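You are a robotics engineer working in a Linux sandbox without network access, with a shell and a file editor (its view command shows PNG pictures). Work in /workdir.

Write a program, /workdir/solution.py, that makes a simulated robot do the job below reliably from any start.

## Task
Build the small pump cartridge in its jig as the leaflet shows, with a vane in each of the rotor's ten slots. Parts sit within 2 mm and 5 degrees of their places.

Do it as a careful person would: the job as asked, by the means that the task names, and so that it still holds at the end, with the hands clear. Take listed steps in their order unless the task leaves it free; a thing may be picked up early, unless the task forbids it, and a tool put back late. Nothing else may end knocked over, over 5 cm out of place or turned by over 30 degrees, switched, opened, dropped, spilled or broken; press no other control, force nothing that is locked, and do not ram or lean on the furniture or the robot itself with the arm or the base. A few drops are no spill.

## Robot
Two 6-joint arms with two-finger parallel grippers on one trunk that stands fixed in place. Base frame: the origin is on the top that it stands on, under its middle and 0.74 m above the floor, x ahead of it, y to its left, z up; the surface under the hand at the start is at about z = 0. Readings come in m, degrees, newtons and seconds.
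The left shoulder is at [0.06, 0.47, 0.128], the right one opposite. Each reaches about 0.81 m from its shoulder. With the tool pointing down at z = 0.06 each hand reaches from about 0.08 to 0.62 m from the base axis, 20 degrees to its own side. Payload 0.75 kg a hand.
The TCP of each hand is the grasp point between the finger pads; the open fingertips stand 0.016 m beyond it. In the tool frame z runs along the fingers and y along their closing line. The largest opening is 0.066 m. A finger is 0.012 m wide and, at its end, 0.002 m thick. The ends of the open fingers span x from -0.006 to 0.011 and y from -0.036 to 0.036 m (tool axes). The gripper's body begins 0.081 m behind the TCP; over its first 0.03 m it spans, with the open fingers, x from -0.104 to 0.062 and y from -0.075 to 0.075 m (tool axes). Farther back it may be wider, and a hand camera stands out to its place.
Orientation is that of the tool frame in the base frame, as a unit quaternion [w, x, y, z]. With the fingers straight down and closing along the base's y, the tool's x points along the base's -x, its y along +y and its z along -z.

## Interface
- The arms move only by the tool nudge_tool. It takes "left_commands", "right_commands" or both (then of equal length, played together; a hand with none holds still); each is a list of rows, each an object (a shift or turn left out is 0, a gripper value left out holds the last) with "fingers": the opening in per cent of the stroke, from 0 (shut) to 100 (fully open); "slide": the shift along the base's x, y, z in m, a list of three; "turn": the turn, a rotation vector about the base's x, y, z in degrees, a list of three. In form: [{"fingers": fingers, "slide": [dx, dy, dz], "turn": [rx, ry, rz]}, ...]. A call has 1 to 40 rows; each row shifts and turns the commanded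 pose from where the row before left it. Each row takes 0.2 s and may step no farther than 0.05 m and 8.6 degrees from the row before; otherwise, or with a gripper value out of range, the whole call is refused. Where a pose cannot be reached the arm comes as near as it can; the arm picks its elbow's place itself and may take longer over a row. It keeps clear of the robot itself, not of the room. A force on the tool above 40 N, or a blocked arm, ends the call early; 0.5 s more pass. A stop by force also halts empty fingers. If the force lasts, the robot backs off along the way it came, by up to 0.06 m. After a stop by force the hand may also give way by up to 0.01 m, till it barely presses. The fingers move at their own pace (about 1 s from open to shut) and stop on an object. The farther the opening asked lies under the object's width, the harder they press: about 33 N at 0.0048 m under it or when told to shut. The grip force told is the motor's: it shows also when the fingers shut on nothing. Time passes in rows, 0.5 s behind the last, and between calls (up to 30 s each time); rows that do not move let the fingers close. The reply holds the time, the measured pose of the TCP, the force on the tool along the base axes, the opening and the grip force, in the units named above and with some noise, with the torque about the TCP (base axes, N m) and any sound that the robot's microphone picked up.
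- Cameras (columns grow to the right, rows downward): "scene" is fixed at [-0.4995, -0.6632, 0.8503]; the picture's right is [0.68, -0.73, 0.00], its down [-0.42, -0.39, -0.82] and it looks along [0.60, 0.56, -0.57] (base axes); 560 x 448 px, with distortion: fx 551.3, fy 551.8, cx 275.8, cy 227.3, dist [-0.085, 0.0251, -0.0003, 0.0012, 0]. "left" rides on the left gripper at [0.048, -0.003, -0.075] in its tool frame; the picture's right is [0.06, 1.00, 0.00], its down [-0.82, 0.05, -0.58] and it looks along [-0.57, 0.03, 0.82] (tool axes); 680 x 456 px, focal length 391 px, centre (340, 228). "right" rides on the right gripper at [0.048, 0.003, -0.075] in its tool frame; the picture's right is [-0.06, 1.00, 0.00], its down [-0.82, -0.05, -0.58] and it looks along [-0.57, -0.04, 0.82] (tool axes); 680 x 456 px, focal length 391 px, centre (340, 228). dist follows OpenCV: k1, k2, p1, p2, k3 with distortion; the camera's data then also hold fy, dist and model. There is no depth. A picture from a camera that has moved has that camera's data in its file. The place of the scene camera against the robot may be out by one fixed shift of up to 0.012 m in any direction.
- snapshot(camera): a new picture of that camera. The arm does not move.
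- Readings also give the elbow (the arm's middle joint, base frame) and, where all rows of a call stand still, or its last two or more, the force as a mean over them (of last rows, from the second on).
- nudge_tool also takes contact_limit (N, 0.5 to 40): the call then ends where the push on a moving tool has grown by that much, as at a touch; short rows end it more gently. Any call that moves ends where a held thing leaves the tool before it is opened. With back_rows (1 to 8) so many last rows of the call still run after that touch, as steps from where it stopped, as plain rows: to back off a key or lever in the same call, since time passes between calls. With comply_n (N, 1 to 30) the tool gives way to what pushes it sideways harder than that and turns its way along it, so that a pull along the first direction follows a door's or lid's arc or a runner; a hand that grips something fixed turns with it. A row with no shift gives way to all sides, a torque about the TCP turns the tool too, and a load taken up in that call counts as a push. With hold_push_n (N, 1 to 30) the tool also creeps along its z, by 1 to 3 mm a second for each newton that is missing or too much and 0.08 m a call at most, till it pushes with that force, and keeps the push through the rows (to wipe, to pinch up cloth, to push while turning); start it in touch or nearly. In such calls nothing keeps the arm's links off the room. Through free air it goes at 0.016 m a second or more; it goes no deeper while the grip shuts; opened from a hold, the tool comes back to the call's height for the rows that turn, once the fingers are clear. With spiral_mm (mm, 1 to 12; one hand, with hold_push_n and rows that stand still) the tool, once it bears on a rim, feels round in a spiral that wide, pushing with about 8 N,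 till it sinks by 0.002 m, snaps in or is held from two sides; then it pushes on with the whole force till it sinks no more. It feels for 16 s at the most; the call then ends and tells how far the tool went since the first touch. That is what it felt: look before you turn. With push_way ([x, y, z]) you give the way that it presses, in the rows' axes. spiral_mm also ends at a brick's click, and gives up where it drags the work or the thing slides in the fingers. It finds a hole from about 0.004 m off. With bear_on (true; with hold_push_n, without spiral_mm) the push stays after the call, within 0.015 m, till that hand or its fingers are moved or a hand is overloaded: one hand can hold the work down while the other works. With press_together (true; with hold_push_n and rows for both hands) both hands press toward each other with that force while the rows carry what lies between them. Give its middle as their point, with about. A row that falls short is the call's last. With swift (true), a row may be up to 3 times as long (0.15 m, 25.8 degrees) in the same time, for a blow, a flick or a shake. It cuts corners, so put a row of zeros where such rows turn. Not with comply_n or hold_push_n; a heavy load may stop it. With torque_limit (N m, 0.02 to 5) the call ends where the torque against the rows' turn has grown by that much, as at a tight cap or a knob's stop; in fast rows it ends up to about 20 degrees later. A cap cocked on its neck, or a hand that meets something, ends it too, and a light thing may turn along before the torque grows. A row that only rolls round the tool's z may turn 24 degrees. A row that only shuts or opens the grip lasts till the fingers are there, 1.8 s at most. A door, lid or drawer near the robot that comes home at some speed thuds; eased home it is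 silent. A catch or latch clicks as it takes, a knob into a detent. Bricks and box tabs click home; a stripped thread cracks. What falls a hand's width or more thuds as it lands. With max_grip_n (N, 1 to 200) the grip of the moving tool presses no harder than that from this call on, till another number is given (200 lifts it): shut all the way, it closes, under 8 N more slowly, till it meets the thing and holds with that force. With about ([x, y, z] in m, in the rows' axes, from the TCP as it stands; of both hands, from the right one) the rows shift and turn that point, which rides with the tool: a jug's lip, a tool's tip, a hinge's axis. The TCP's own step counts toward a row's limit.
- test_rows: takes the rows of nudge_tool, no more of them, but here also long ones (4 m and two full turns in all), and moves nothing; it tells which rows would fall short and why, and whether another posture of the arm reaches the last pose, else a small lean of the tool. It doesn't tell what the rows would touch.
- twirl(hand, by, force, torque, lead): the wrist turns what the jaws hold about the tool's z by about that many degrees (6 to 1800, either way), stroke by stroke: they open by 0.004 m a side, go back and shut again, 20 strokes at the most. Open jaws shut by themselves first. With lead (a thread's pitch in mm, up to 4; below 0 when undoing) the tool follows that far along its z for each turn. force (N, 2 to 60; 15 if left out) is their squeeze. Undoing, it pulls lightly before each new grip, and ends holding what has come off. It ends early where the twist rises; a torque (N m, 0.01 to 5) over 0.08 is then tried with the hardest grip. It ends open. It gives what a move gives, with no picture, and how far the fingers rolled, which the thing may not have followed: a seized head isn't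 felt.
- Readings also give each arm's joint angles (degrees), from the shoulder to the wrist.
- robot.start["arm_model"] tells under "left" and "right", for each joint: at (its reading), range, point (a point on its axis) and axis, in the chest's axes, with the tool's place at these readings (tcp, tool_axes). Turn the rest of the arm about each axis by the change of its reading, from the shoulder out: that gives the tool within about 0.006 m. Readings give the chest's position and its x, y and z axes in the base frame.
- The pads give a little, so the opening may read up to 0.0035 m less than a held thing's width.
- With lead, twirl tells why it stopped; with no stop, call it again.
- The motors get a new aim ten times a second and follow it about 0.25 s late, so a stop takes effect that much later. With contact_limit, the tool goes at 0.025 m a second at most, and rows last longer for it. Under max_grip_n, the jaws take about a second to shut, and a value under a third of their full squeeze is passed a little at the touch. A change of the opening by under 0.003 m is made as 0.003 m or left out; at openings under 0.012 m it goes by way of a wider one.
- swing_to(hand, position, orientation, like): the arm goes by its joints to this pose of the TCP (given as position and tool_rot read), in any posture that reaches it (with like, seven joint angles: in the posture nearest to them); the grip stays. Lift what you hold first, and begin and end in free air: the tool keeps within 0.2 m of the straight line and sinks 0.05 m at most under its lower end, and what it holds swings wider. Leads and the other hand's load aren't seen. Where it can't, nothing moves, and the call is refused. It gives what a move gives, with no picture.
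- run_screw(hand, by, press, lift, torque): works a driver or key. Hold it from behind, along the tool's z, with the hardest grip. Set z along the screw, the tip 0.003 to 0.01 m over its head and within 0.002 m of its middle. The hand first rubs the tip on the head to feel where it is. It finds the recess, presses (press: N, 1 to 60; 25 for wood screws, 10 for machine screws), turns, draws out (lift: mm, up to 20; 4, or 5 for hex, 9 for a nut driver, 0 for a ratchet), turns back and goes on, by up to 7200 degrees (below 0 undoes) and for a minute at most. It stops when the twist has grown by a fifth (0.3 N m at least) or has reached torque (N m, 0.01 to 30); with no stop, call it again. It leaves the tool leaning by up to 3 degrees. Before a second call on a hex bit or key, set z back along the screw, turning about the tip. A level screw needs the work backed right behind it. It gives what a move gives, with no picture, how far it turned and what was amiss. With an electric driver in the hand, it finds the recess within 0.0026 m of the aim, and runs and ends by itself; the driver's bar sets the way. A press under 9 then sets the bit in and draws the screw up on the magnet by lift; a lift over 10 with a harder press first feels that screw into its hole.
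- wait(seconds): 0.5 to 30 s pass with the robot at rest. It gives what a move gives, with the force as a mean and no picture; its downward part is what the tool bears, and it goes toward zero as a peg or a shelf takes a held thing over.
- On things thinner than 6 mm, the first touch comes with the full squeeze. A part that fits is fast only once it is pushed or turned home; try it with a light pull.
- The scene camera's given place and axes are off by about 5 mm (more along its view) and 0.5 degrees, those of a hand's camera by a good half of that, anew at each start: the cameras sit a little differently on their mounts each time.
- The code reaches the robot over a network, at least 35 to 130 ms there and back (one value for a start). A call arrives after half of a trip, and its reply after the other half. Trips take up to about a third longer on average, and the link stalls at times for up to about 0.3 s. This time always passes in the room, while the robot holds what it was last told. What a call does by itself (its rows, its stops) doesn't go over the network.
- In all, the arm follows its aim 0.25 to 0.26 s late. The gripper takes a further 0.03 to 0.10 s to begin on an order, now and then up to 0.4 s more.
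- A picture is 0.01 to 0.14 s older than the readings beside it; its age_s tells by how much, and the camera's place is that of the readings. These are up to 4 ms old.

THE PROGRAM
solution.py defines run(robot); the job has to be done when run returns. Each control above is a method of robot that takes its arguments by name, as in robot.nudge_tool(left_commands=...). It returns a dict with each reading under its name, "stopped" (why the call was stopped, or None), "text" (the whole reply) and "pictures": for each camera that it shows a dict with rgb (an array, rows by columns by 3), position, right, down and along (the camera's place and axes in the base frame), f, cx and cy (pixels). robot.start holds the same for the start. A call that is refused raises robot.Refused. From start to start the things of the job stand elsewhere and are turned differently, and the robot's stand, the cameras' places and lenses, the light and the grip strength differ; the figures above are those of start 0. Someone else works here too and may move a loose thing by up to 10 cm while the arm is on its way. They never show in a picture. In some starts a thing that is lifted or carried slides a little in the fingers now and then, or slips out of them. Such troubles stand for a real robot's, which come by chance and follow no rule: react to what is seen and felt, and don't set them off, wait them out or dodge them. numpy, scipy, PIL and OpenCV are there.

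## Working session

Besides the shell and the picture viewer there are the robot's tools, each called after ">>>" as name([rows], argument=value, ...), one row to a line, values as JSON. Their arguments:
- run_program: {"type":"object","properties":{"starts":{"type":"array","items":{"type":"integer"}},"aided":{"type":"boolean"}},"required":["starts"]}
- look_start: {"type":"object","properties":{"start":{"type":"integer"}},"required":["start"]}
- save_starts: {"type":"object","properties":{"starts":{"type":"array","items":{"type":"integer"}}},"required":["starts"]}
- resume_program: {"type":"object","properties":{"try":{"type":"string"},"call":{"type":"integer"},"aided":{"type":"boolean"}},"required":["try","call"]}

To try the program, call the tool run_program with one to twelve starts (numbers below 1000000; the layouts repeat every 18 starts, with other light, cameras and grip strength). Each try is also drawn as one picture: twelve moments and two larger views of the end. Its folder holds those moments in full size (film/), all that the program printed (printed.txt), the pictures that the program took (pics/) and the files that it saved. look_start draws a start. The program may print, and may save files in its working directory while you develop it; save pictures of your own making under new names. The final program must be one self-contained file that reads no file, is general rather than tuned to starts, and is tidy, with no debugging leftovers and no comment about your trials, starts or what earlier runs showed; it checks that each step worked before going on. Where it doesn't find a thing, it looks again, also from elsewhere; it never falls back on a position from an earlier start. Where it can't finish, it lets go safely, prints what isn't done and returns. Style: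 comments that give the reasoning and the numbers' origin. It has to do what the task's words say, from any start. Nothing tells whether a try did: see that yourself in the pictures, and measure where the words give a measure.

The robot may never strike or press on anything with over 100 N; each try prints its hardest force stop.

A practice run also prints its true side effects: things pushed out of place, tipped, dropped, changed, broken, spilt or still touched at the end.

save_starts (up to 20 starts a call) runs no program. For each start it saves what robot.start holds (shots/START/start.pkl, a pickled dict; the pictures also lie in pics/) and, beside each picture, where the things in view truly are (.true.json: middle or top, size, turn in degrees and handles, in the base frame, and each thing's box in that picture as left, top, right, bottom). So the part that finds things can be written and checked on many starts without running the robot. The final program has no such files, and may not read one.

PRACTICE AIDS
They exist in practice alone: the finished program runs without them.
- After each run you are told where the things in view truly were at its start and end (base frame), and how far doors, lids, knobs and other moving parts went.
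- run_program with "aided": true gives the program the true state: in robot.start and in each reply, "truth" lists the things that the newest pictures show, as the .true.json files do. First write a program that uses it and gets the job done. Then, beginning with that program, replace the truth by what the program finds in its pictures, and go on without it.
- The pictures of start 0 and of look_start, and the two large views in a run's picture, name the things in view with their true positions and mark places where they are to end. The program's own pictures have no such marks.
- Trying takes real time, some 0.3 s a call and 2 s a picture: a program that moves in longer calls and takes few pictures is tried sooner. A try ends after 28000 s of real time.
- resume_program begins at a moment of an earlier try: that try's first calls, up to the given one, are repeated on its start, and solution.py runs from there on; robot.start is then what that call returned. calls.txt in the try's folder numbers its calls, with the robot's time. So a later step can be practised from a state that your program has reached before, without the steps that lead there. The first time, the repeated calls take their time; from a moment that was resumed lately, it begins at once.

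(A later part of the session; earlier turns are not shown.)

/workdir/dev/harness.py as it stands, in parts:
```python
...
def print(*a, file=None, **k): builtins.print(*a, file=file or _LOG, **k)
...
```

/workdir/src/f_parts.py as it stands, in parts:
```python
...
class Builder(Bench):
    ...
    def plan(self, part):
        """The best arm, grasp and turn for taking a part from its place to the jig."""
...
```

```bash
cd /workdir && python3 - <<'E'
import glob,re,collections
for part in ('cover','ring','rotor'):
  print('=====',part)
  for d in sorted(glob.glob('runs/02[1-9]_start*')):
    try: L=open(d+'/log.txt').read().split('\n')
    except: continue
    cur=None;n=0
    for i,l in enumerate(L):
        if l.startswith('PLAN'): cur=l.split()[1];plan=l.split()
        if l.startswith('VANE'): cur='vane'
        if l.startswith('  entry'): n=0;first=None
        if cur==part and l.startswith('  feel'):
            n+=1
            if n==1: first=re.findall(r'\[(.*?)\]',l)[1].split()[:3]
            if not L[i+1].startswith('  feel'):
                j=i+1
                while L[j].startswith('  sink'): j+=1
                s=[x for x in L[j:j+30] if x.startswith('SEATED') or x.startswith('  entry') or x.startswith('DROP')][:1]
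                print(d[5:],plan[3],plan[4],plan[6][:3],'n',n,' '.join(first),'|',' '.join(re.findall(r'\[(.*?)\]',l)[1].split()),'| sink',j-i-1,L[j-1].split()[1] if j>i+1 else None,s[0][7:45] if s else None)
E
```

```text
===== cover
021_start1 left 0 0.0 n 2 1.54 -0.04 -0.81 | 1.61 -0.52 -7.39 -1.13 -0.81 0.1 | sink 5 3.3 cover (0.9 0.0 67.3 y-0.0 t0.8) 0.7585
021_start11 left 180 0.0 n 1 -0.91 0.39 -7.01 | -0.91 0.39 -7.01 0.45 0.21 0.02 | sink 5 2.8 cover (0.4 0.2 67.2 y-0.0 t0.2) 0.7295
021_start12 left 180 8.5 n 1 -0.87 0.37 -6.99 | -0.87 0.37 -6.99 -0.15 0.01 0.18 | sink 6 0.8 cover (-0.7 -0.1 66.8 y-0.2 t0.5) 0.63
021_start2 left 0 0.0 n 1 0.18 -0.76 -6.49 | 0.18 -0.76 -6.49 -0.07 -0.17 -0.18 | sink 6 1.8 cover (1.0 -0.6 66.6 y0.2 t0.8) 0.6986
021_start3 left 360 8.5 n 1 -0.99 -1.52 -5.61 | -0.99 -1.52 -5.61 -0.4 -0.03 -0.97 | sink 2 0.8 cover (-0.9 -0.2 64.1 y-0.7 t0.4) 0.67
021_start7 left 0 0.0 n 1 0.33 0.3 -5.09 | 0.33 0.3 -5.09 -0.25 -0.33 0.58 | sink 4 1.0 cover (-0.7 0.8 65.9 y0.5 t0.5) 0.7226
021_start9 left 0 18. n 1 -0.62 -0.12 -5.93 | -0.62 -0.12 -5.93 -0.35 -0.23 -0.39 | sink 5 0.6 cover (-0.4 -0.9 64.9 y-0.7 t0.3) 0.70
024_start15 left 180 18. n 21 -0.73 4.31 1.86 | 1.57 0.27 0.43 4.17 0.81 0.27 | sink 0 None None
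024_start15 left 180 18. n 21 -0.11 1.24 2.58 | -1.68 -1.73 0.54 2.79 0.95 0.47 | sink 0 None None
024_start15 left 180 18. n 1 -0.53 0.06 -6.63 | -0.53 0.06 -6.63 0.53 0.08 -0.27 | sink 8 1.2 cover (0.3 0.7 65.0 y-0.2 t0.6) 0.7390
024_start16 left 180 17. n 1 0.23 0.06 -4.99 | 0.23 0.06 -4.99 -0.08 -0.19 0.31 | sink 5 3.9 cover (0.1 0.8 66.8 y0.7 t0.7) 0.61602
024_start18 left 0 0.0 n 1 -1.01 -0.02 -6.38 | -1.01 -0.02 -6.38 0.05 0.41 0.21 | sink 6 2.2 cover (-0.0 1.6 66.9 y0.9 t1.0) 0.7687
024_start23 left 0 0.0 n 1 0.11 -0.34 -7.15 | 0.11 -0.34 -7.15 -0.32 -0.21 -0.19 | sink 7 -0.5 cover (-0.0 0.6 66.7 y1.2 t0.8) 0.7159
024_start24 left 180 0.0 n 2 0.68 2.09 -1.15 | 0.44 1.62 -8.64 1.07 0.54 -0.51 | sink 6 0.8 cover (-1.0 -0.2 67.2 y0.0 t0.5) 0.740
024_start31 left 180 0.0 n 2 -0.26 0.81 -3.25 | -0.74 1.1 -9.92 1.14 0.08 0.59 | sink 8 1.3 cover (2.1 0.4 64.8 y-0.5 t0.8) 0.6188
024_start32 left 180 32. n 9 -1.29 3.04 0.82 | 0.03 -1.71 -4.62 3.36 1.55 0.9 | sink 6 2.9 cover (-0.4 1.7 66.9 y-1.0 t0.5) 0.732
024_start35 left 360 0.0 n 21 0.87 0.28 2.66 | -0.54 1.18 -0.47 -0.42 -1.3 0.22 | sink 0 None cover (0.3 0.3 72.7 y-0.2 t3.5) 0.5515
024_start4 left 180 18. n 1 0.32 0.63 -7.23 | 0.32 0.63 -7.23 0.44 -0.02 0.09 | sink 2 0.6 cover (0.7 0.1 64.3 y0.4 t0.4) 0.74003
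024_start8 left 0 0.0 n 1 -0.33 0.9 -6.42 | -0.33 0.9 -6.42 -0.03 0.14 0.05 | sink 6 0.8 cover (-0.3 1.8 66.9 y0.1 t0.3) 0.6815
025_start36 left 360 17. n 1 0.12 -0.3 -3.51 | 0.12 -0.3 -3.51 -0.18 -0.07 -0.14 | sink 4 6.2  [-0.06 -0.5   2.54  0.02 -0.11 -0.22]
025_start36 left 360 17. n 7 0.24 -0.79 -2.82 | 0.25 -0.25 -7.08 -3.09 -1.01 -0.04 | sink 8 1.0 cover (0.6 -0.0 65.7 y-0.4 t0.7) 0.737
025_start38 left 0 0.0 n 1 0.34 -0.57 -2.77 | 0.34 -0.57 -2.77 -0.54 -0.09 0.56 | sink 0 None ver (276.7 147.3 99.1) jig (277.2 150.
025_start39 left 360 0.0 n 1 -1.29 -0.34 -7.21 | -1.29 -0.34 -7.21 -0.05 0.26 -0.23 | sink 8 0.7 cover (-0.9 -1.0 65.8 y-0.2 t0.9) 0.74
025_start41 left 0 0.0 n 1 -0.05 -0.63 -5.5 | -0.05 -0.63 -5.5 -0.28 -0.1 0.09 | sink 8 1.0 cover (-1.3 -0.9 66.1 y-0.5 t0.5) 0.73
025_start42 left 360 0.0 n 1 -0.11 0.64 -5.23 | -0.11 0.64 -5.23 -0.17 -0.33 -0.33 | sink 7 0.9 cover (-1.8 0.2 66.3 y-0.2 t0.2) 0.717
025_start46 left 180 25. n 4 -0.18 3.53 -0.83 | 1.61 5.17 -3.66 3.71 1.14 -0.34 | sink 3 7.0  [-0.63 -0.12 -0.5  -0.29  0.13 -0.61]
025_start46 left 180 25. n 2 0.93 1.47 -1.47 | 1.69 4. -3.59 2.01 0.34 0.28 | sink 4 7.0 None
025_start46 left 180 25. n 2 -0.39 0.24 -2.76 | -0.53 0.56 -6.72 1.19 0.38 -0.11 | sink 7 1.9 cover (0.5 -1.0 65.8 y2.3 t0.2) 0.6789
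025_start47 left 0 0.0 n 1 -0.55 -0.79 -6.49 | -0.55 -0.79 -6.49 0.01 0.09 -0.18 | sink 5 1.4 ver (276.7 159.7 96.9) jig (273.4 158.
025_start50 left 180 32. n 2 -0.59 1.73 -2.18 | 0.14 1.45 -8.48 1.47 0.31 -0.08 | sink 8 -0.2 cover (-0.1 -0.1 66.3 y-0.5 t0.6) 0.69
029_start56 left 0 0.0 n 1 -0.01 -0.52 -6.14 | -0.01 -0.52 -6.14 -0.05 0.15 -0.51 | sink 5 0.8 cover (0.2 -0.5 66.6 y0.3 t0.7) 0.7226
029_start57 left 0 0.0 n 2 -0.8 -2. -0.37 | -1.19 -2.76 -4.2 -1.49 -0.55 -0.58 | sink 5 3.5 cover (-1.0 -1.0 71.0 y-3.4 t5.7) 0.70
029_start57 left 0 0.0 n 1 0.47 -0.78 -6.18 | 0.47 -0.78 -6.18 -0.15 -0.06 -0.94 | sink 7 0.6 cover (-1.7 1.4 65.8 y-4.4 t0.8) 0.753
029_start59 left 0 0.0 n 1 0.28 -0.65 -5.55 | 0.28 -0.65 -5.55 -0.36 -0.31 0.42 | sink 7 0.3 cover (-1.2 -0.3 66.1 y0.5 t0.5) 0.782
029_start60 left 180 0.0 n 1 -0.09 -0.49 -6.39 | -0.09 -0.49 -6.39 0.3 0.22 0.24 | sink 7 2.1 cover (0.3 -0.2 65.7 y-0.0 t0.3) 0.707
029_start63 left 0 18. n 2 -0.32 -2.64 -2.53 | -0.1 -0.72 -9.04 -1.12 -0.29 -0.18 | sink 8 1.1 cover (1.0 -0.6 66.0 y0.4 t0.5) 0.7660
029_start64 left 180 25. n 21 0.36 3.39 -0.5 | -1.68 -0.42 -3.38 2.92 0.52 2.61 | sink 0 None None
029_start64 left 180 25. n 21 -0.25 3.09 -0.06 | -0.93 0.13 -3.05 1.57 0.08 1.95 | sink 0 None None
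029_start64 left 180 25. n 1 1.04 0.7 -6.13 | 1.04 0.7 -6.13 0.05 0.13 0.73 | sink 7 2.4 cover (-0.4 -0.0 66.5 y2.3 t0.3) 0.661
029_start65 left 180 0.0 n 1 -0.15 -0.02 -6.68 | -0.15 -0.02 -6.68 -0.17 -0.11 -0.01 | sink 5 0.9 cover (-0.8 0.3 65.9 y-0.1 t0.5) 0.745
029_start68 left 180 32. n 1 0.8 1.27 -4.95 | 0.8 1.27 -4.95 0.42 -0. 0.01 | sink 6 1.0 cover (1.5 -1.0 65.7 y-0.2 t0.2) 0.682
029_start70 left 0 17. n 9 0.14 -0.08 -2.17 | 0.49 -0.28 -6.94 -1.91 -0.11 -1.38 | sink 7 2.3 cover (-0.3 -0.7 65.8 y0.3 t0.9) 0.564
===== ring
021_start1 left 360 0.0 n 1 0.11 -0.19 -6.45 | 0.11 -0.19 -6.45 -0.18 -0.1 0.58 | sink 4 -0.7 ring (-0.2 -0.2 31.2 y0.2 t0.6) 0.6632
021_start10 left 0 32. n 1 10.65 3.25 -8.22 | 10.65 3.25 -8.22 0.55 -0.33 1.47 | sink 3 16.7 None
021_start10 left 0 32. n 1 5.75 0.81 -11.46 | 5.75 0.81 -11.46 0.31 0.08 0.53 | sink 2 16.8 None
021_start11 left 180 0.0 n 2 0.07 1.07 -2.83 | -0.25 0.88 -3.7 1.59 0.64 -0.87 | sink 6 0.4 ring (1.2 0.0 31.6 y-1.9 t2.1) 0.65994
021_start12 left 0 25. n 1 -0.26 0.23 -6.3 | -0.26 0.23 -6.3 -0.23 -0.2 0.36 | sink 3 0.4 ring (0.3 -0.2 32.4 y0.3 t1.9) 0.53761
021_start15 left 0 0.0 n 2 0.42 -0.74 -2.08 | 0.54 -0.93 -12.16 -1.1 -0.75 -0.27 | sink 3 0.5 ring (-0.0 -0.4 32.1 y-0.2 t1.6) 0.655
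021_start2 left 0 8.5 n 1 -1.29 -1.25 -7.04 | -1.29 -1.25 -7.04 -0.13 0.17 -0.34 | sink 3 -0.1 ring (0.4 -0.6 30.5 y0.0 t0.9) 0.58034
021_start3 left 0 0.0 n 1 -0.25 -0.66 -3.85 | -0.25 -0.66 -3.85 -0.41 0.11 0.1 | sink 3 0.0 ring (0.3 -0.6 31.5 y-0.2 t1.0) 0.5602
021_start7 left 180 0.0 n 1 -0.21 1.13 -4.9 | -0.21 1.13 -4.9 0.25 0.21 -0.68 | sink 3 0.5 ring (-1.1 -0.9 31.1 y-0.5 t0.2) 0.642
021_start9 left 360 0.0 n 2 0.96 -0.72 -3.01 | 0.54 0.42 -13.03 -0.83 -0.7 0.1 | sink 3 -0.3 ring (-0.0 -0.0 31.7 y0.6 t0.8) 0.6354
024_start10 left 360 32. n 8 -0.11 -2.24 -1.85 | 0.46 0.54 -6.29 -3.71 -0.79 -0.48 | sink 3 14.7  [-0.28 -0.42  2.11  0.07 -0.02 -0.03]
024_start10 left 360 32. n 1 -1.6 -0.65 -4.16 | -1.6 -0.65 -4.16 -0.57 0.58 -0.35 | sink 3 21.8 None
024_start10 left 360 32. n 21 -4.36 -1.85 2.24 | -7.83 -0.64 7.73 -1.34 0.2 -4.66 | sink 0 None None
024_start10 left 360 32. n 1 -0.27 -1.13 -3.53 | -0.27 -1.13 -3.53 -0.51 -0.04 -0.3 | sink 4 -0.8 ring (0.5 1.3 30.5 y-0.0 t0.9) 0.56813
024_start15 left 0 0.0 n 2 0.16 -0.68 -2.3 | 0.26 -1. -10.76 -0.99 -0.71 -0.04 | sink 6 2.2 ring (-0.1 -0.2 31.9 y0.1 t1.7) 0.5501
024_start16 left 180 17. n 1 0.18 0.8 -5.64 | 0.18 0.8 -5.64 0.7 -0.1 -0.51 | sink 4 8.3  [-0.19 -0.15  2.05  0.05 -0.35 -0.2 ]
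024_start16 left 180 17. n 1 0.14 1.04 -4.96 | 0.14 1.04 -4.96 0.4 -0.15 -0.27 | sink 3 0.2 ring (1.0 0.2 30.8 y0.1 t0.7) 0.705038
024_start18 left 180 10. n 1 0.49 0.53 -6.34 | 0.49 0.53 -6.34 0.27 0.52 -0.02 | sink 3 -0.5 ring (-0.7 -0.6 30.2 y-0.3 t0.7) 0.685
024_start23 left 0 0.0 n 1 -0.4 -0.79 -6.2 | -0.4 -0.79 -6.2 -0.23 0.13 -0.43 | sink 3 -0.1 ring (0.4 -0.0 31.6 y-0.4 t1.5) 0.5913
024_start24 left 0 0.0 n 1 -0.16 -0.14 -6.87 | -0.16 -0.14 -6.87 0.2 0.33 0.36 | sink 3 0.3 ring (-0.2 -0.3 31.1 y-0.3 t0.8) 0.641
024_start28 left 0 32. n 11 1.24 -0.02 -1.09 | 2.47 0.1 -5.51 -3.04 -1.4 1.68 | sink 3 17.4  [-0.25 -0.27  1.1   0.29  0.26  0.27]
024_start28 left 0 32. n 1 -0.3 -0.19 -5.62 | -0.3 -0.19 -5.62 0.03 0.37 0.41 | sink 4 -0.5 ring (0.5 1.0 32.1 y1.2 t0.7) 0.738331
024_start31 left 360 0.0 n 1 -0.38 -0.56 -3.58 | -0.38 -0.56 -3.58 -0.12 -0.41 0.01 | sink 3 0.6 ring (1.4 0.6 32.2 y-0.4 t2.5) 0.55303
024_start32 left 0 0.0 n 1 -0.75 -0.45 -5.47 | -0.75 -0.45 -5.47 -0.18 -0.18 -0.25 | sink 3 0.5 ring (-0.5 -0.0 31.9 y-0.1 t1.1) 0.554
024_start35 left 0 18. n 2 -0.84 -1.24 -1.84 | -1.26 -0.34 -5.74 -1.19 -0.21 -0.75 | sink 4 11.4  [ 0.17 -0.13  3.62  0.02  0.1  -0.38]
024_start35 left 0 18. n 1 -0.69 -0.81 -5.78 | -0.69 -0.81 -5.78 -0.26 0.31 0.07 | sink 4 -0.5 ring (-0.7 0.5 31.1 y-0.3 t0.7) 0.5499
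024_start4 left 360 0.0 n 3 0.33 -0.5 -1.38 | -0.37 -0.8 -7.5 -1.6 -1. -0.16 | sink 3 11.1  [-0.49  0.13  2.05  0.04  0.3   0.06]
024_start4 left 360 0.0 n 1 0.14 0.02 -5.18 | 0.14 0.02 -5.18 0.02 -0.03 0.42 | sink 4 0.1 ring (0.9 -0.4 31.2 y-0.6 t0.7) 0.6367
024_start8 left 180 0.0 n 1 -0.66 0.04 -7.11 | -0.66 0.04 -7.11 -0.13 0.12 0.02 | sink 3 0.8 ring (0.6 0.6 31.4 y-0.2 t0.8) 0.62639
025_start36 left 180 10. n 2 -1.23 0.06 -2.87 | -1.28 0.48 -11.66 0.82 0.83 0.49 | sink 3 11.0  [-1.39 -0.44  0.74 -0.03  0.02 -0.14]
025_start36 left 180 10. n 1 -1.73 0.39 -5.92 | -1.73 0.39 -5.92 0.41 0.12 0.37 | sink 6 3.4 ring (-0.5 -0.2 31.6 y-0.5 t0.6) 0.593
025_start38 left 0 0.0 n 1 0.2 -0.91 -5.59 | 0.2 -0.91 -5.59 -0.29 0. 0.19 | sink 4 -1.3 ring (-0.2 0.3 30.9 y-1.1 t0.4) 0.6679
025_start39 left 360 0.0 n 7 1.14 -1.87 -0.3 | -0.2 0.36 -7.4 -3.49 -1.78 -0.11 | sink 4 0.7 ring (0.9 1.2 31.9 y-0.1 t2.1) 0.60656
025_start41 left 360 0.0 n 1 -0.16 -0.45 -6.95 | -0.16 -0.45 -6.95 0.03 -0.06 -0.34 | sink 3 -1.0 ring (0.8 0.5 31.0 y-0.3 t2.5) 0.65442
025_start42 left 180 0.0 n 1 0.45 0.13 -5.68 | 0.45 0.13 -5.68 0.06 -0.12 -0.18 | sink 3 0.6 ring (1.5 0.4 31.6 y-0.7 t2.3) 0.67594
025_start43 left 0 8.5 n 1 -1.34 -0.23 -7.33 | -1.34 -0.23 -7.33 -0.3 0.18 0.27 | sink 1 20.9 ng (263.0 107.5 96.9) jig (257.5 147.7
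025_start46 left 0 0.0 n 1 0.45 -1.04 -3.58 | 0.45 -1.04 -3.58 -0.46 -0.01 -0.08 | sink 3 12.8  [ 0.46  0.23  0.79  0.04 -0.25  0.02]
025_start46 left 0 0.0 n 1 0.52 -0.87 -5.53 | 0.52 -0.87 -5.53 -0.29 -0.14 0.31 | sink 3 0.8 ring (-0.5 0.3 31.3 y0.6 t0.7) 0.61333
025_start50 left 0 0.0 n 5 0.1 -0.12 -3.41 | -0.22 -0.7 -11.1 -0.1 0.39 -0.64 | sink 3 0.3 ring (0.0 0.2 31.1 y-1.3 t1.0) 0.59448
029_start40 left 360 0.0 n 1 0.45 -0.77 -5.28 | 0.45 -0.77 -5.28 -0.2 -0.36 0.42 | sink 3 0.9 ring (-0.7 0.4 31.2 y-0.2 t1.3) 0.6571
029_start55 left 0 0.0 n 1 0.68 -0.3 -7.19 | 0.68 -0.3 -7.19 -0.49 0.12 0.66 | sink 3 -0.7 ring (-0.5 -0.4 31.2 y-0.7 t1.1) 0.608
029_start56 left 0 0.0 n 1 -0.6 -1.15 -7.17 | -0.6 -1.15 -7.17 -0.28 -0.24 -0.15 | sink 4 -0.8 ring (0.7 0.8 31.6 y-0.6 t2.3) 0.69514
029_start57 left 0 8.5 n 1 -0.82 -0.61 -7.1 | -0.82 -0.61 -7.1 -0.06 -0.04 0.12 | sink 3 -0.6 ring (0.2 0.5 31.2 y-0.9 t1.4) 0.60972
029_start59 left 360 0.0 n 1 -0.26 -0.59 -6.93 | -0.26 -0.59 -6.93 -0.07 -0.3 -0.41 | sink 3 -0.3 ring (0.4 -0.1 30.8 y-0.1 t1.4) 0.5810
029_start60 left 360 0.0 n 1 0.33 -0.87 -3.81 | 0.33 -0.87 -3.81 -0.29 -0.12 0.41 | sink 3 0.6 ring (-0.4 0.0 30.5 y-0.0 t0.8) 0.5631
029_start63 left 0 0.0 n 1 0.83 0.09 -6.31 | 0.83 0.09 -6.31 -0.1 0.21 -0.43 | sink 3 -0.1 ring (0.2 0.4 30.8 y-0.1 t0.3) 0.65034
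029_start64 left 0 32. n 2 -0.23 -1.32 -3.27 | -0.33 -1.2 -13.24 -1.19 -0.14 -0.09 | sink 5 2.6 ring (-0.7 -0.9 30.1 y0.8 t0.4) 0.7288
029_start65 left 180 0.0 n 1 -0.38 0.02 -6.16 | -0.38 0.02 -6.16 0.1 0.14 -0.15 | sink 3 0.4 ring (-0.5 0.2 32.0 y0.0 t2.2) 0.64903
029_start68 left 0 0.0 n 1 0.38 -0.95 -3.63 | 0.38 -0.95 -3.63 -0.11 -0.02 0.27 | sink 3 0.9 ring (-1.0 -0.0 31.1 y-0.3 t0.7) 0.635
029_start70 left 180 17. n 1 -0.31 0.45 -6.2 | -0.31 0.45 -6.2 0.26 -0.15 0.03 | sink 3 -1.2 ring (-0.3 -0.2 30.4 y0.1 t0.5) 0.7168
===== rotor
021_start1 left 126.0 0.0 n 1 0.1 0.01 -6.88 | 0.1 0.01 -6.88 0.34 0.22 0.03 | sink 6 1.5 rotor (0.3 0.5 32.1 y17.8 t1.2) 0.7704
021_start10 right 378.0 0.0 n 1 0.36 0.03 -4.95 | 0.36 0.03 -4.95 -0.08 0.05 -0.44 | sink 6 2.0 rotor (-0.6 0.3 32.2 y16.1 t0.2) 0.725
021_start11 left 342.0 0.0 n 1 -1.12 0.18 -6.35 | -1.12 0.18 -6.35 -0.17 0.26 -0.44 | sink 6 1.2 rotor (0.6 0.2 32.5 y-18.4 t0.7) 0.751
021_start12 left 342.0 0.0 n 1 -0.15 0.23 -6.7 | -0.15 0.23 -6.7 0.02 0.25 0.01 | sink 6 1.2 rotor (-0.2 -0.6 32.7 y-18.0 t0.0) 0.7
021_start15 left 378.0 25. n 1 -0.69 -0.65 -3.96 | -0.69 -0.65 -3.96 -0.24 -0.23 0.19 | sink 6 1.3 rotor (0.4 -0.4 32.1 y-17.7 t0.4) 0.74
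021_start2 left 378.0 32. n 1 -0.05 -0.94 -6.57 | -0.05 -0.94 -6.57 -0.18 -0.02 -0.28 | sink 6 2.3 rotor (2.4 -1.0 33.5 y-18.3 t0.2) 0.78
021_start3 left 342.0 0.0 n 1 0.99 -0.41 -6.71 | 0.99 -0.41 -6.71 0.09 -0.08 0.27 | sink 6 1.4 rotor (-0.2 0.3 31.8 y-17.8 t1.2) 0.73
021_start7 left 306.0 10. n 1 -0.48 -0.37 -5.87 | -0.48 -0.37 -5.87 -0.01 -0.04 -0.34 | sink 6 2.0 rotor (1.4 -0.1 32.1 y-17.6 t2.3) 0.72
021_start8 left 342.0 0.0 n 2 0.22 -0.52 -3.09 | 0.12 -0.18 -14.8 -0.7 -0.59 0.19 | sink 6 0.8 rotor (0.3 0.6 31.3 y-17.7 t0.7) 0.688
021_start9 left 162.0 0.0 n 1 -0.47 0.28 -6.19 | -0.47 0.28 -6.19 0.21 -0. 0.34 | sink 6 1.1 rotor (0.8 -0.3 32.4 y19.0 t1.2) 0.724
024_start10 right 378.0 0.0 n 2 -0.82 0.58 -3.07 | -0.64 0.55 -11.03 -0.04 0.12 0.09 | sink 4 0.7 rotor (-0.7 0.3 30.9 y-18.7 t0.8) 0.78
024_start15 left 378.0 25. n 1 -0.11 -0.67 -6.99 | -0.11 -0.67 -6.99 -0.09 0.05 0.1 | sink 8 1.1 rotor (0.9 -0.1 31.8 y-17.7 t0.1) 0.75
024_start16 right 414.0 25. n 1 -0.45 0.05 -6.38 | -0.45 0.05 -6.38 -0.22 -0.31 0.58 | sink 8 1.2 rotor (0.1 -0.4 31.1 y-18.1 t0.9) 0.72
024_start18 left 414.0 0.0 n 1 0.3 -0.55 -5.74 | 0.3 -0.55 -5.74 -0.25 -0.09 0.17 | sink 8 1.8 rotor (0.7 0.1 32.3 y-18.3 t1.7) 0.733
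024_start23 left 378.0 32. n 1 -1.68 -0.86 -7.48 | -1.68 -0.86 -7.48 -0.03 -0.17 0.17 | sink 8 1.9 rotor (-0.5 -1.1 33.2 y-18.1 t0.7) 0.7
024_start24 left 342.0 0.0 n 1 0.5 0.22 -5.66 | 0.5 0.22 -5.66 0.03 -0.21 -0.21 | sink 8 1.2 rotor (0.5 0.2 32.0 y-18.1 t1.6) 0.745
024_start28 right 378.0 0.0 n 5 -0.13 0.26 -3.25 | 0.1 0.77 -8.7 0.2 -0. -0.23 | sink 8 1.2 rotor (-0.2 0.3 31.3 y-16.1 t0.9) 0.74
024_start31 left 342.0 32. n 1 -0.87 -0.68 -4.45 | -0.87 -0.68 -4.45 -0.61 -0.06 -0.2 | sink 8 1.9 rotor (0.0 -0.8 33.4 y-16.6 t0.4) 0.72
024_start32 left 342.0 0.0 n 1 -0.15 -0.15 -7.97 | -0.15 -0.15 -7.97 0.04 0.16 -0.04 | sink 8 1.2 rotor (-0.2 0.4 32.2 y-18.8 t0.8) 0.69
024_start35 left 306.0 0.0 n 1 -0.22 0.04 -7.76 | -0.22 0.04 -7.76 0.01 0.01 -0.15 | sink 8 1.3 rotor (0.1 -0.5 32.1 y-18.0 t0.1) 0.75
024_start4 right 378.0 10. n 1 -0.57 -0.63 -8.11 | -0.57 -0.63 -8.11 -0.04 -0.05 -0.26 | sink 5 19.8  [-0.22  0.05 -1.64 -0.17 -0.07  0.11]
024_start4 right 378.0 10. n 1 -0.2 -0.56 -7.04 | -0.2 -0.56 -7.04 0.06 -0.14 -0.1 | sink 8 1.8 rotor (-0.2 0.1 32.8 y17.6 t0.6) 0.744
024_start8 left 414.0 0.0 n 1 -0.11 0.3 -5.5 | -0.11 0.3 -5.5 0.28 0.21 0.05 | sink 5 0.9 rotor (-0.5 0.0 32.0 y-17.9 t0.6) 0.70
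025_start38 left 162.0 24. n 1 -0.11 -0.51 -6.74 | -0.11 -0.51 -6.74 0.15 0.36 0. | sink 7 1.0 rotor (0.4 -0.2 32.3 y-18.0 t0.8) 0.76
025_start41 left 378.0 32. n 1 -3.62 -0.91 -7.31 | -3.62 -0.91 -7.31 -0.19 0.14 -0.45 | sink 8 1.1 rotor (0.7 -0.3 32.5 y17.0 t0.3) 0.793
025_start42 left 342.0 0.0 n 1 -0.29 0.41 -7.79 | -0.29 0.41 -7.79 0.21 -0.09 0.03 | sink 8 1.4 rotor (-0.2 -0.5 31.4 y-17.7 t1.2) 0.7
025_start43 left 342.0 10. n 1 0.25 -0.47 -6.94 | 0.25 -0.47 -6.94 0.16 0.07 0.22 | sink 2 21.3 tor (255.3 148.3 75.1) jig (257.5 147.
025_start46 right 378.0 0.0 n 1 -0.52 -0.17 -7.67 | -0.52 -0.17 -7.67 -0.06 0.17 -0.07 | sink 8 0.8 rotor (-0.7 0.4 30.9 y-18.9 t1.4) 0.69
025_start50 left 342.0 0.0 n 1 0.03 -0.02 -6.69 | 0.03 -0.02 -6.69 -0.13 0.04 -0.11 | sink 8 1.0 rotor (0.0 -0.4 32.0 y18.2 t1.2) 0.735
025_start52 right 414.0 32. n 1 0.53 0.74 -5.04 | 0.53 0.74 -5.04 0.14 -0.27 0.27 | sink 8 1.4 rotor (-0.3 0.4 30.8 y17.0 t1.0) 0.620
029_start40 right 378.0 10. n 1 0.95 -0.43 -7.61 | 0.95 -0.43 -7.61 -0.03 -0.34 -0. | sink 8 1.5 rotor (-0.6 0.6 31.8 y-17.6 t0.7) 0.73
029_start55 left 126.0 0.0 n 1 -1.14 -0.6 -6.27 | -1.14 -0.6 -6.27 -0.13 0.16 -0.05 | sink 8 1.1 rotor (-0.9 0.9 32.4 y-18.2 t0.8) 0.77
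029_start56 left 378.0 10. n 1 -0.67 -0.49 -6.23 | -0.67 -0.49 -6.23 -0.13 0.09 -0.22 | sink 8 1.2 rotor (0.9 0.1 32.4 y-17.9 t0.8) 0.770
029_start57 left 306.0 0.0 n 1 -0.05 -0.09 -5.95 | -0.05 -0.09 -5.95 -0.15 -0.07 0.11 | sink 8 1.1 rotor (0.1 -0.5 31.9 y-17.8 t0.5) 0.77
029_start59 left 342.0 32. n 1 -1.43 -1.21 -6.51 | -1.43 -1.21 -6.51 -0.34 0.42 -0.2 | sink 8 1.3 rotor (0.8 -0.6 32.5 y17.7 t0.7) 0.732
029_start60 left 414.0 0.0 n 1 0.45 0.1 -7.43 | 0.45 0.1 -7.43 -0.15 0.07 -0.25 | sink 6 1.0 rotor (-0.7 -0.3 32.8 y-18.5 t0.5) 0.7
029_start63 left 198.0 0.0 n 1 0.1 -0.91 -6.36 | 0.1 -0.91 -6.36 -0.06 0.02 0.01 | sink 7 1.0 rotor (-0.1 -0.1 31.4 y18.0 t0.9) 0.77
029_start64 right 378.0 0.0 n 1 -1.39 0.56 -4.79 | -1.39 0.56 -4.79 0.39 0.04 0.33 | sink 5 0.7 rotor (-1.3 -0.4 32.5 y18.5 t0.8) 0.68
029_start65 left 342.0 0.0 n 1 0.16 -0.3 -5.53 | 0.16 -0.3 -5.53 -0.16 -0.17 -0.04 | sink 7 3.7 rotor (0.1 0.6 31.9 y15.0 t1.7) 0.7265
029_start68 left 306.0 0.0 n 1 0.39 0.35 -6. | 0.39 0.35 -6. -0.13 -0.25 -0.04 | sink 8 1.1 rotor (-0.1 -0.3 32.0 y18.4 t0.9) 0.72
029_start70 right 90.0 17. n 1 0.51 -0.5 -6.64 | 0.51 -0.5 -6.64 -0.13 -0.1 0.09 | sink 8 2.1 rotor (0.3 -0.0 31.8 y-17.8 t0.7) 0.74
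```

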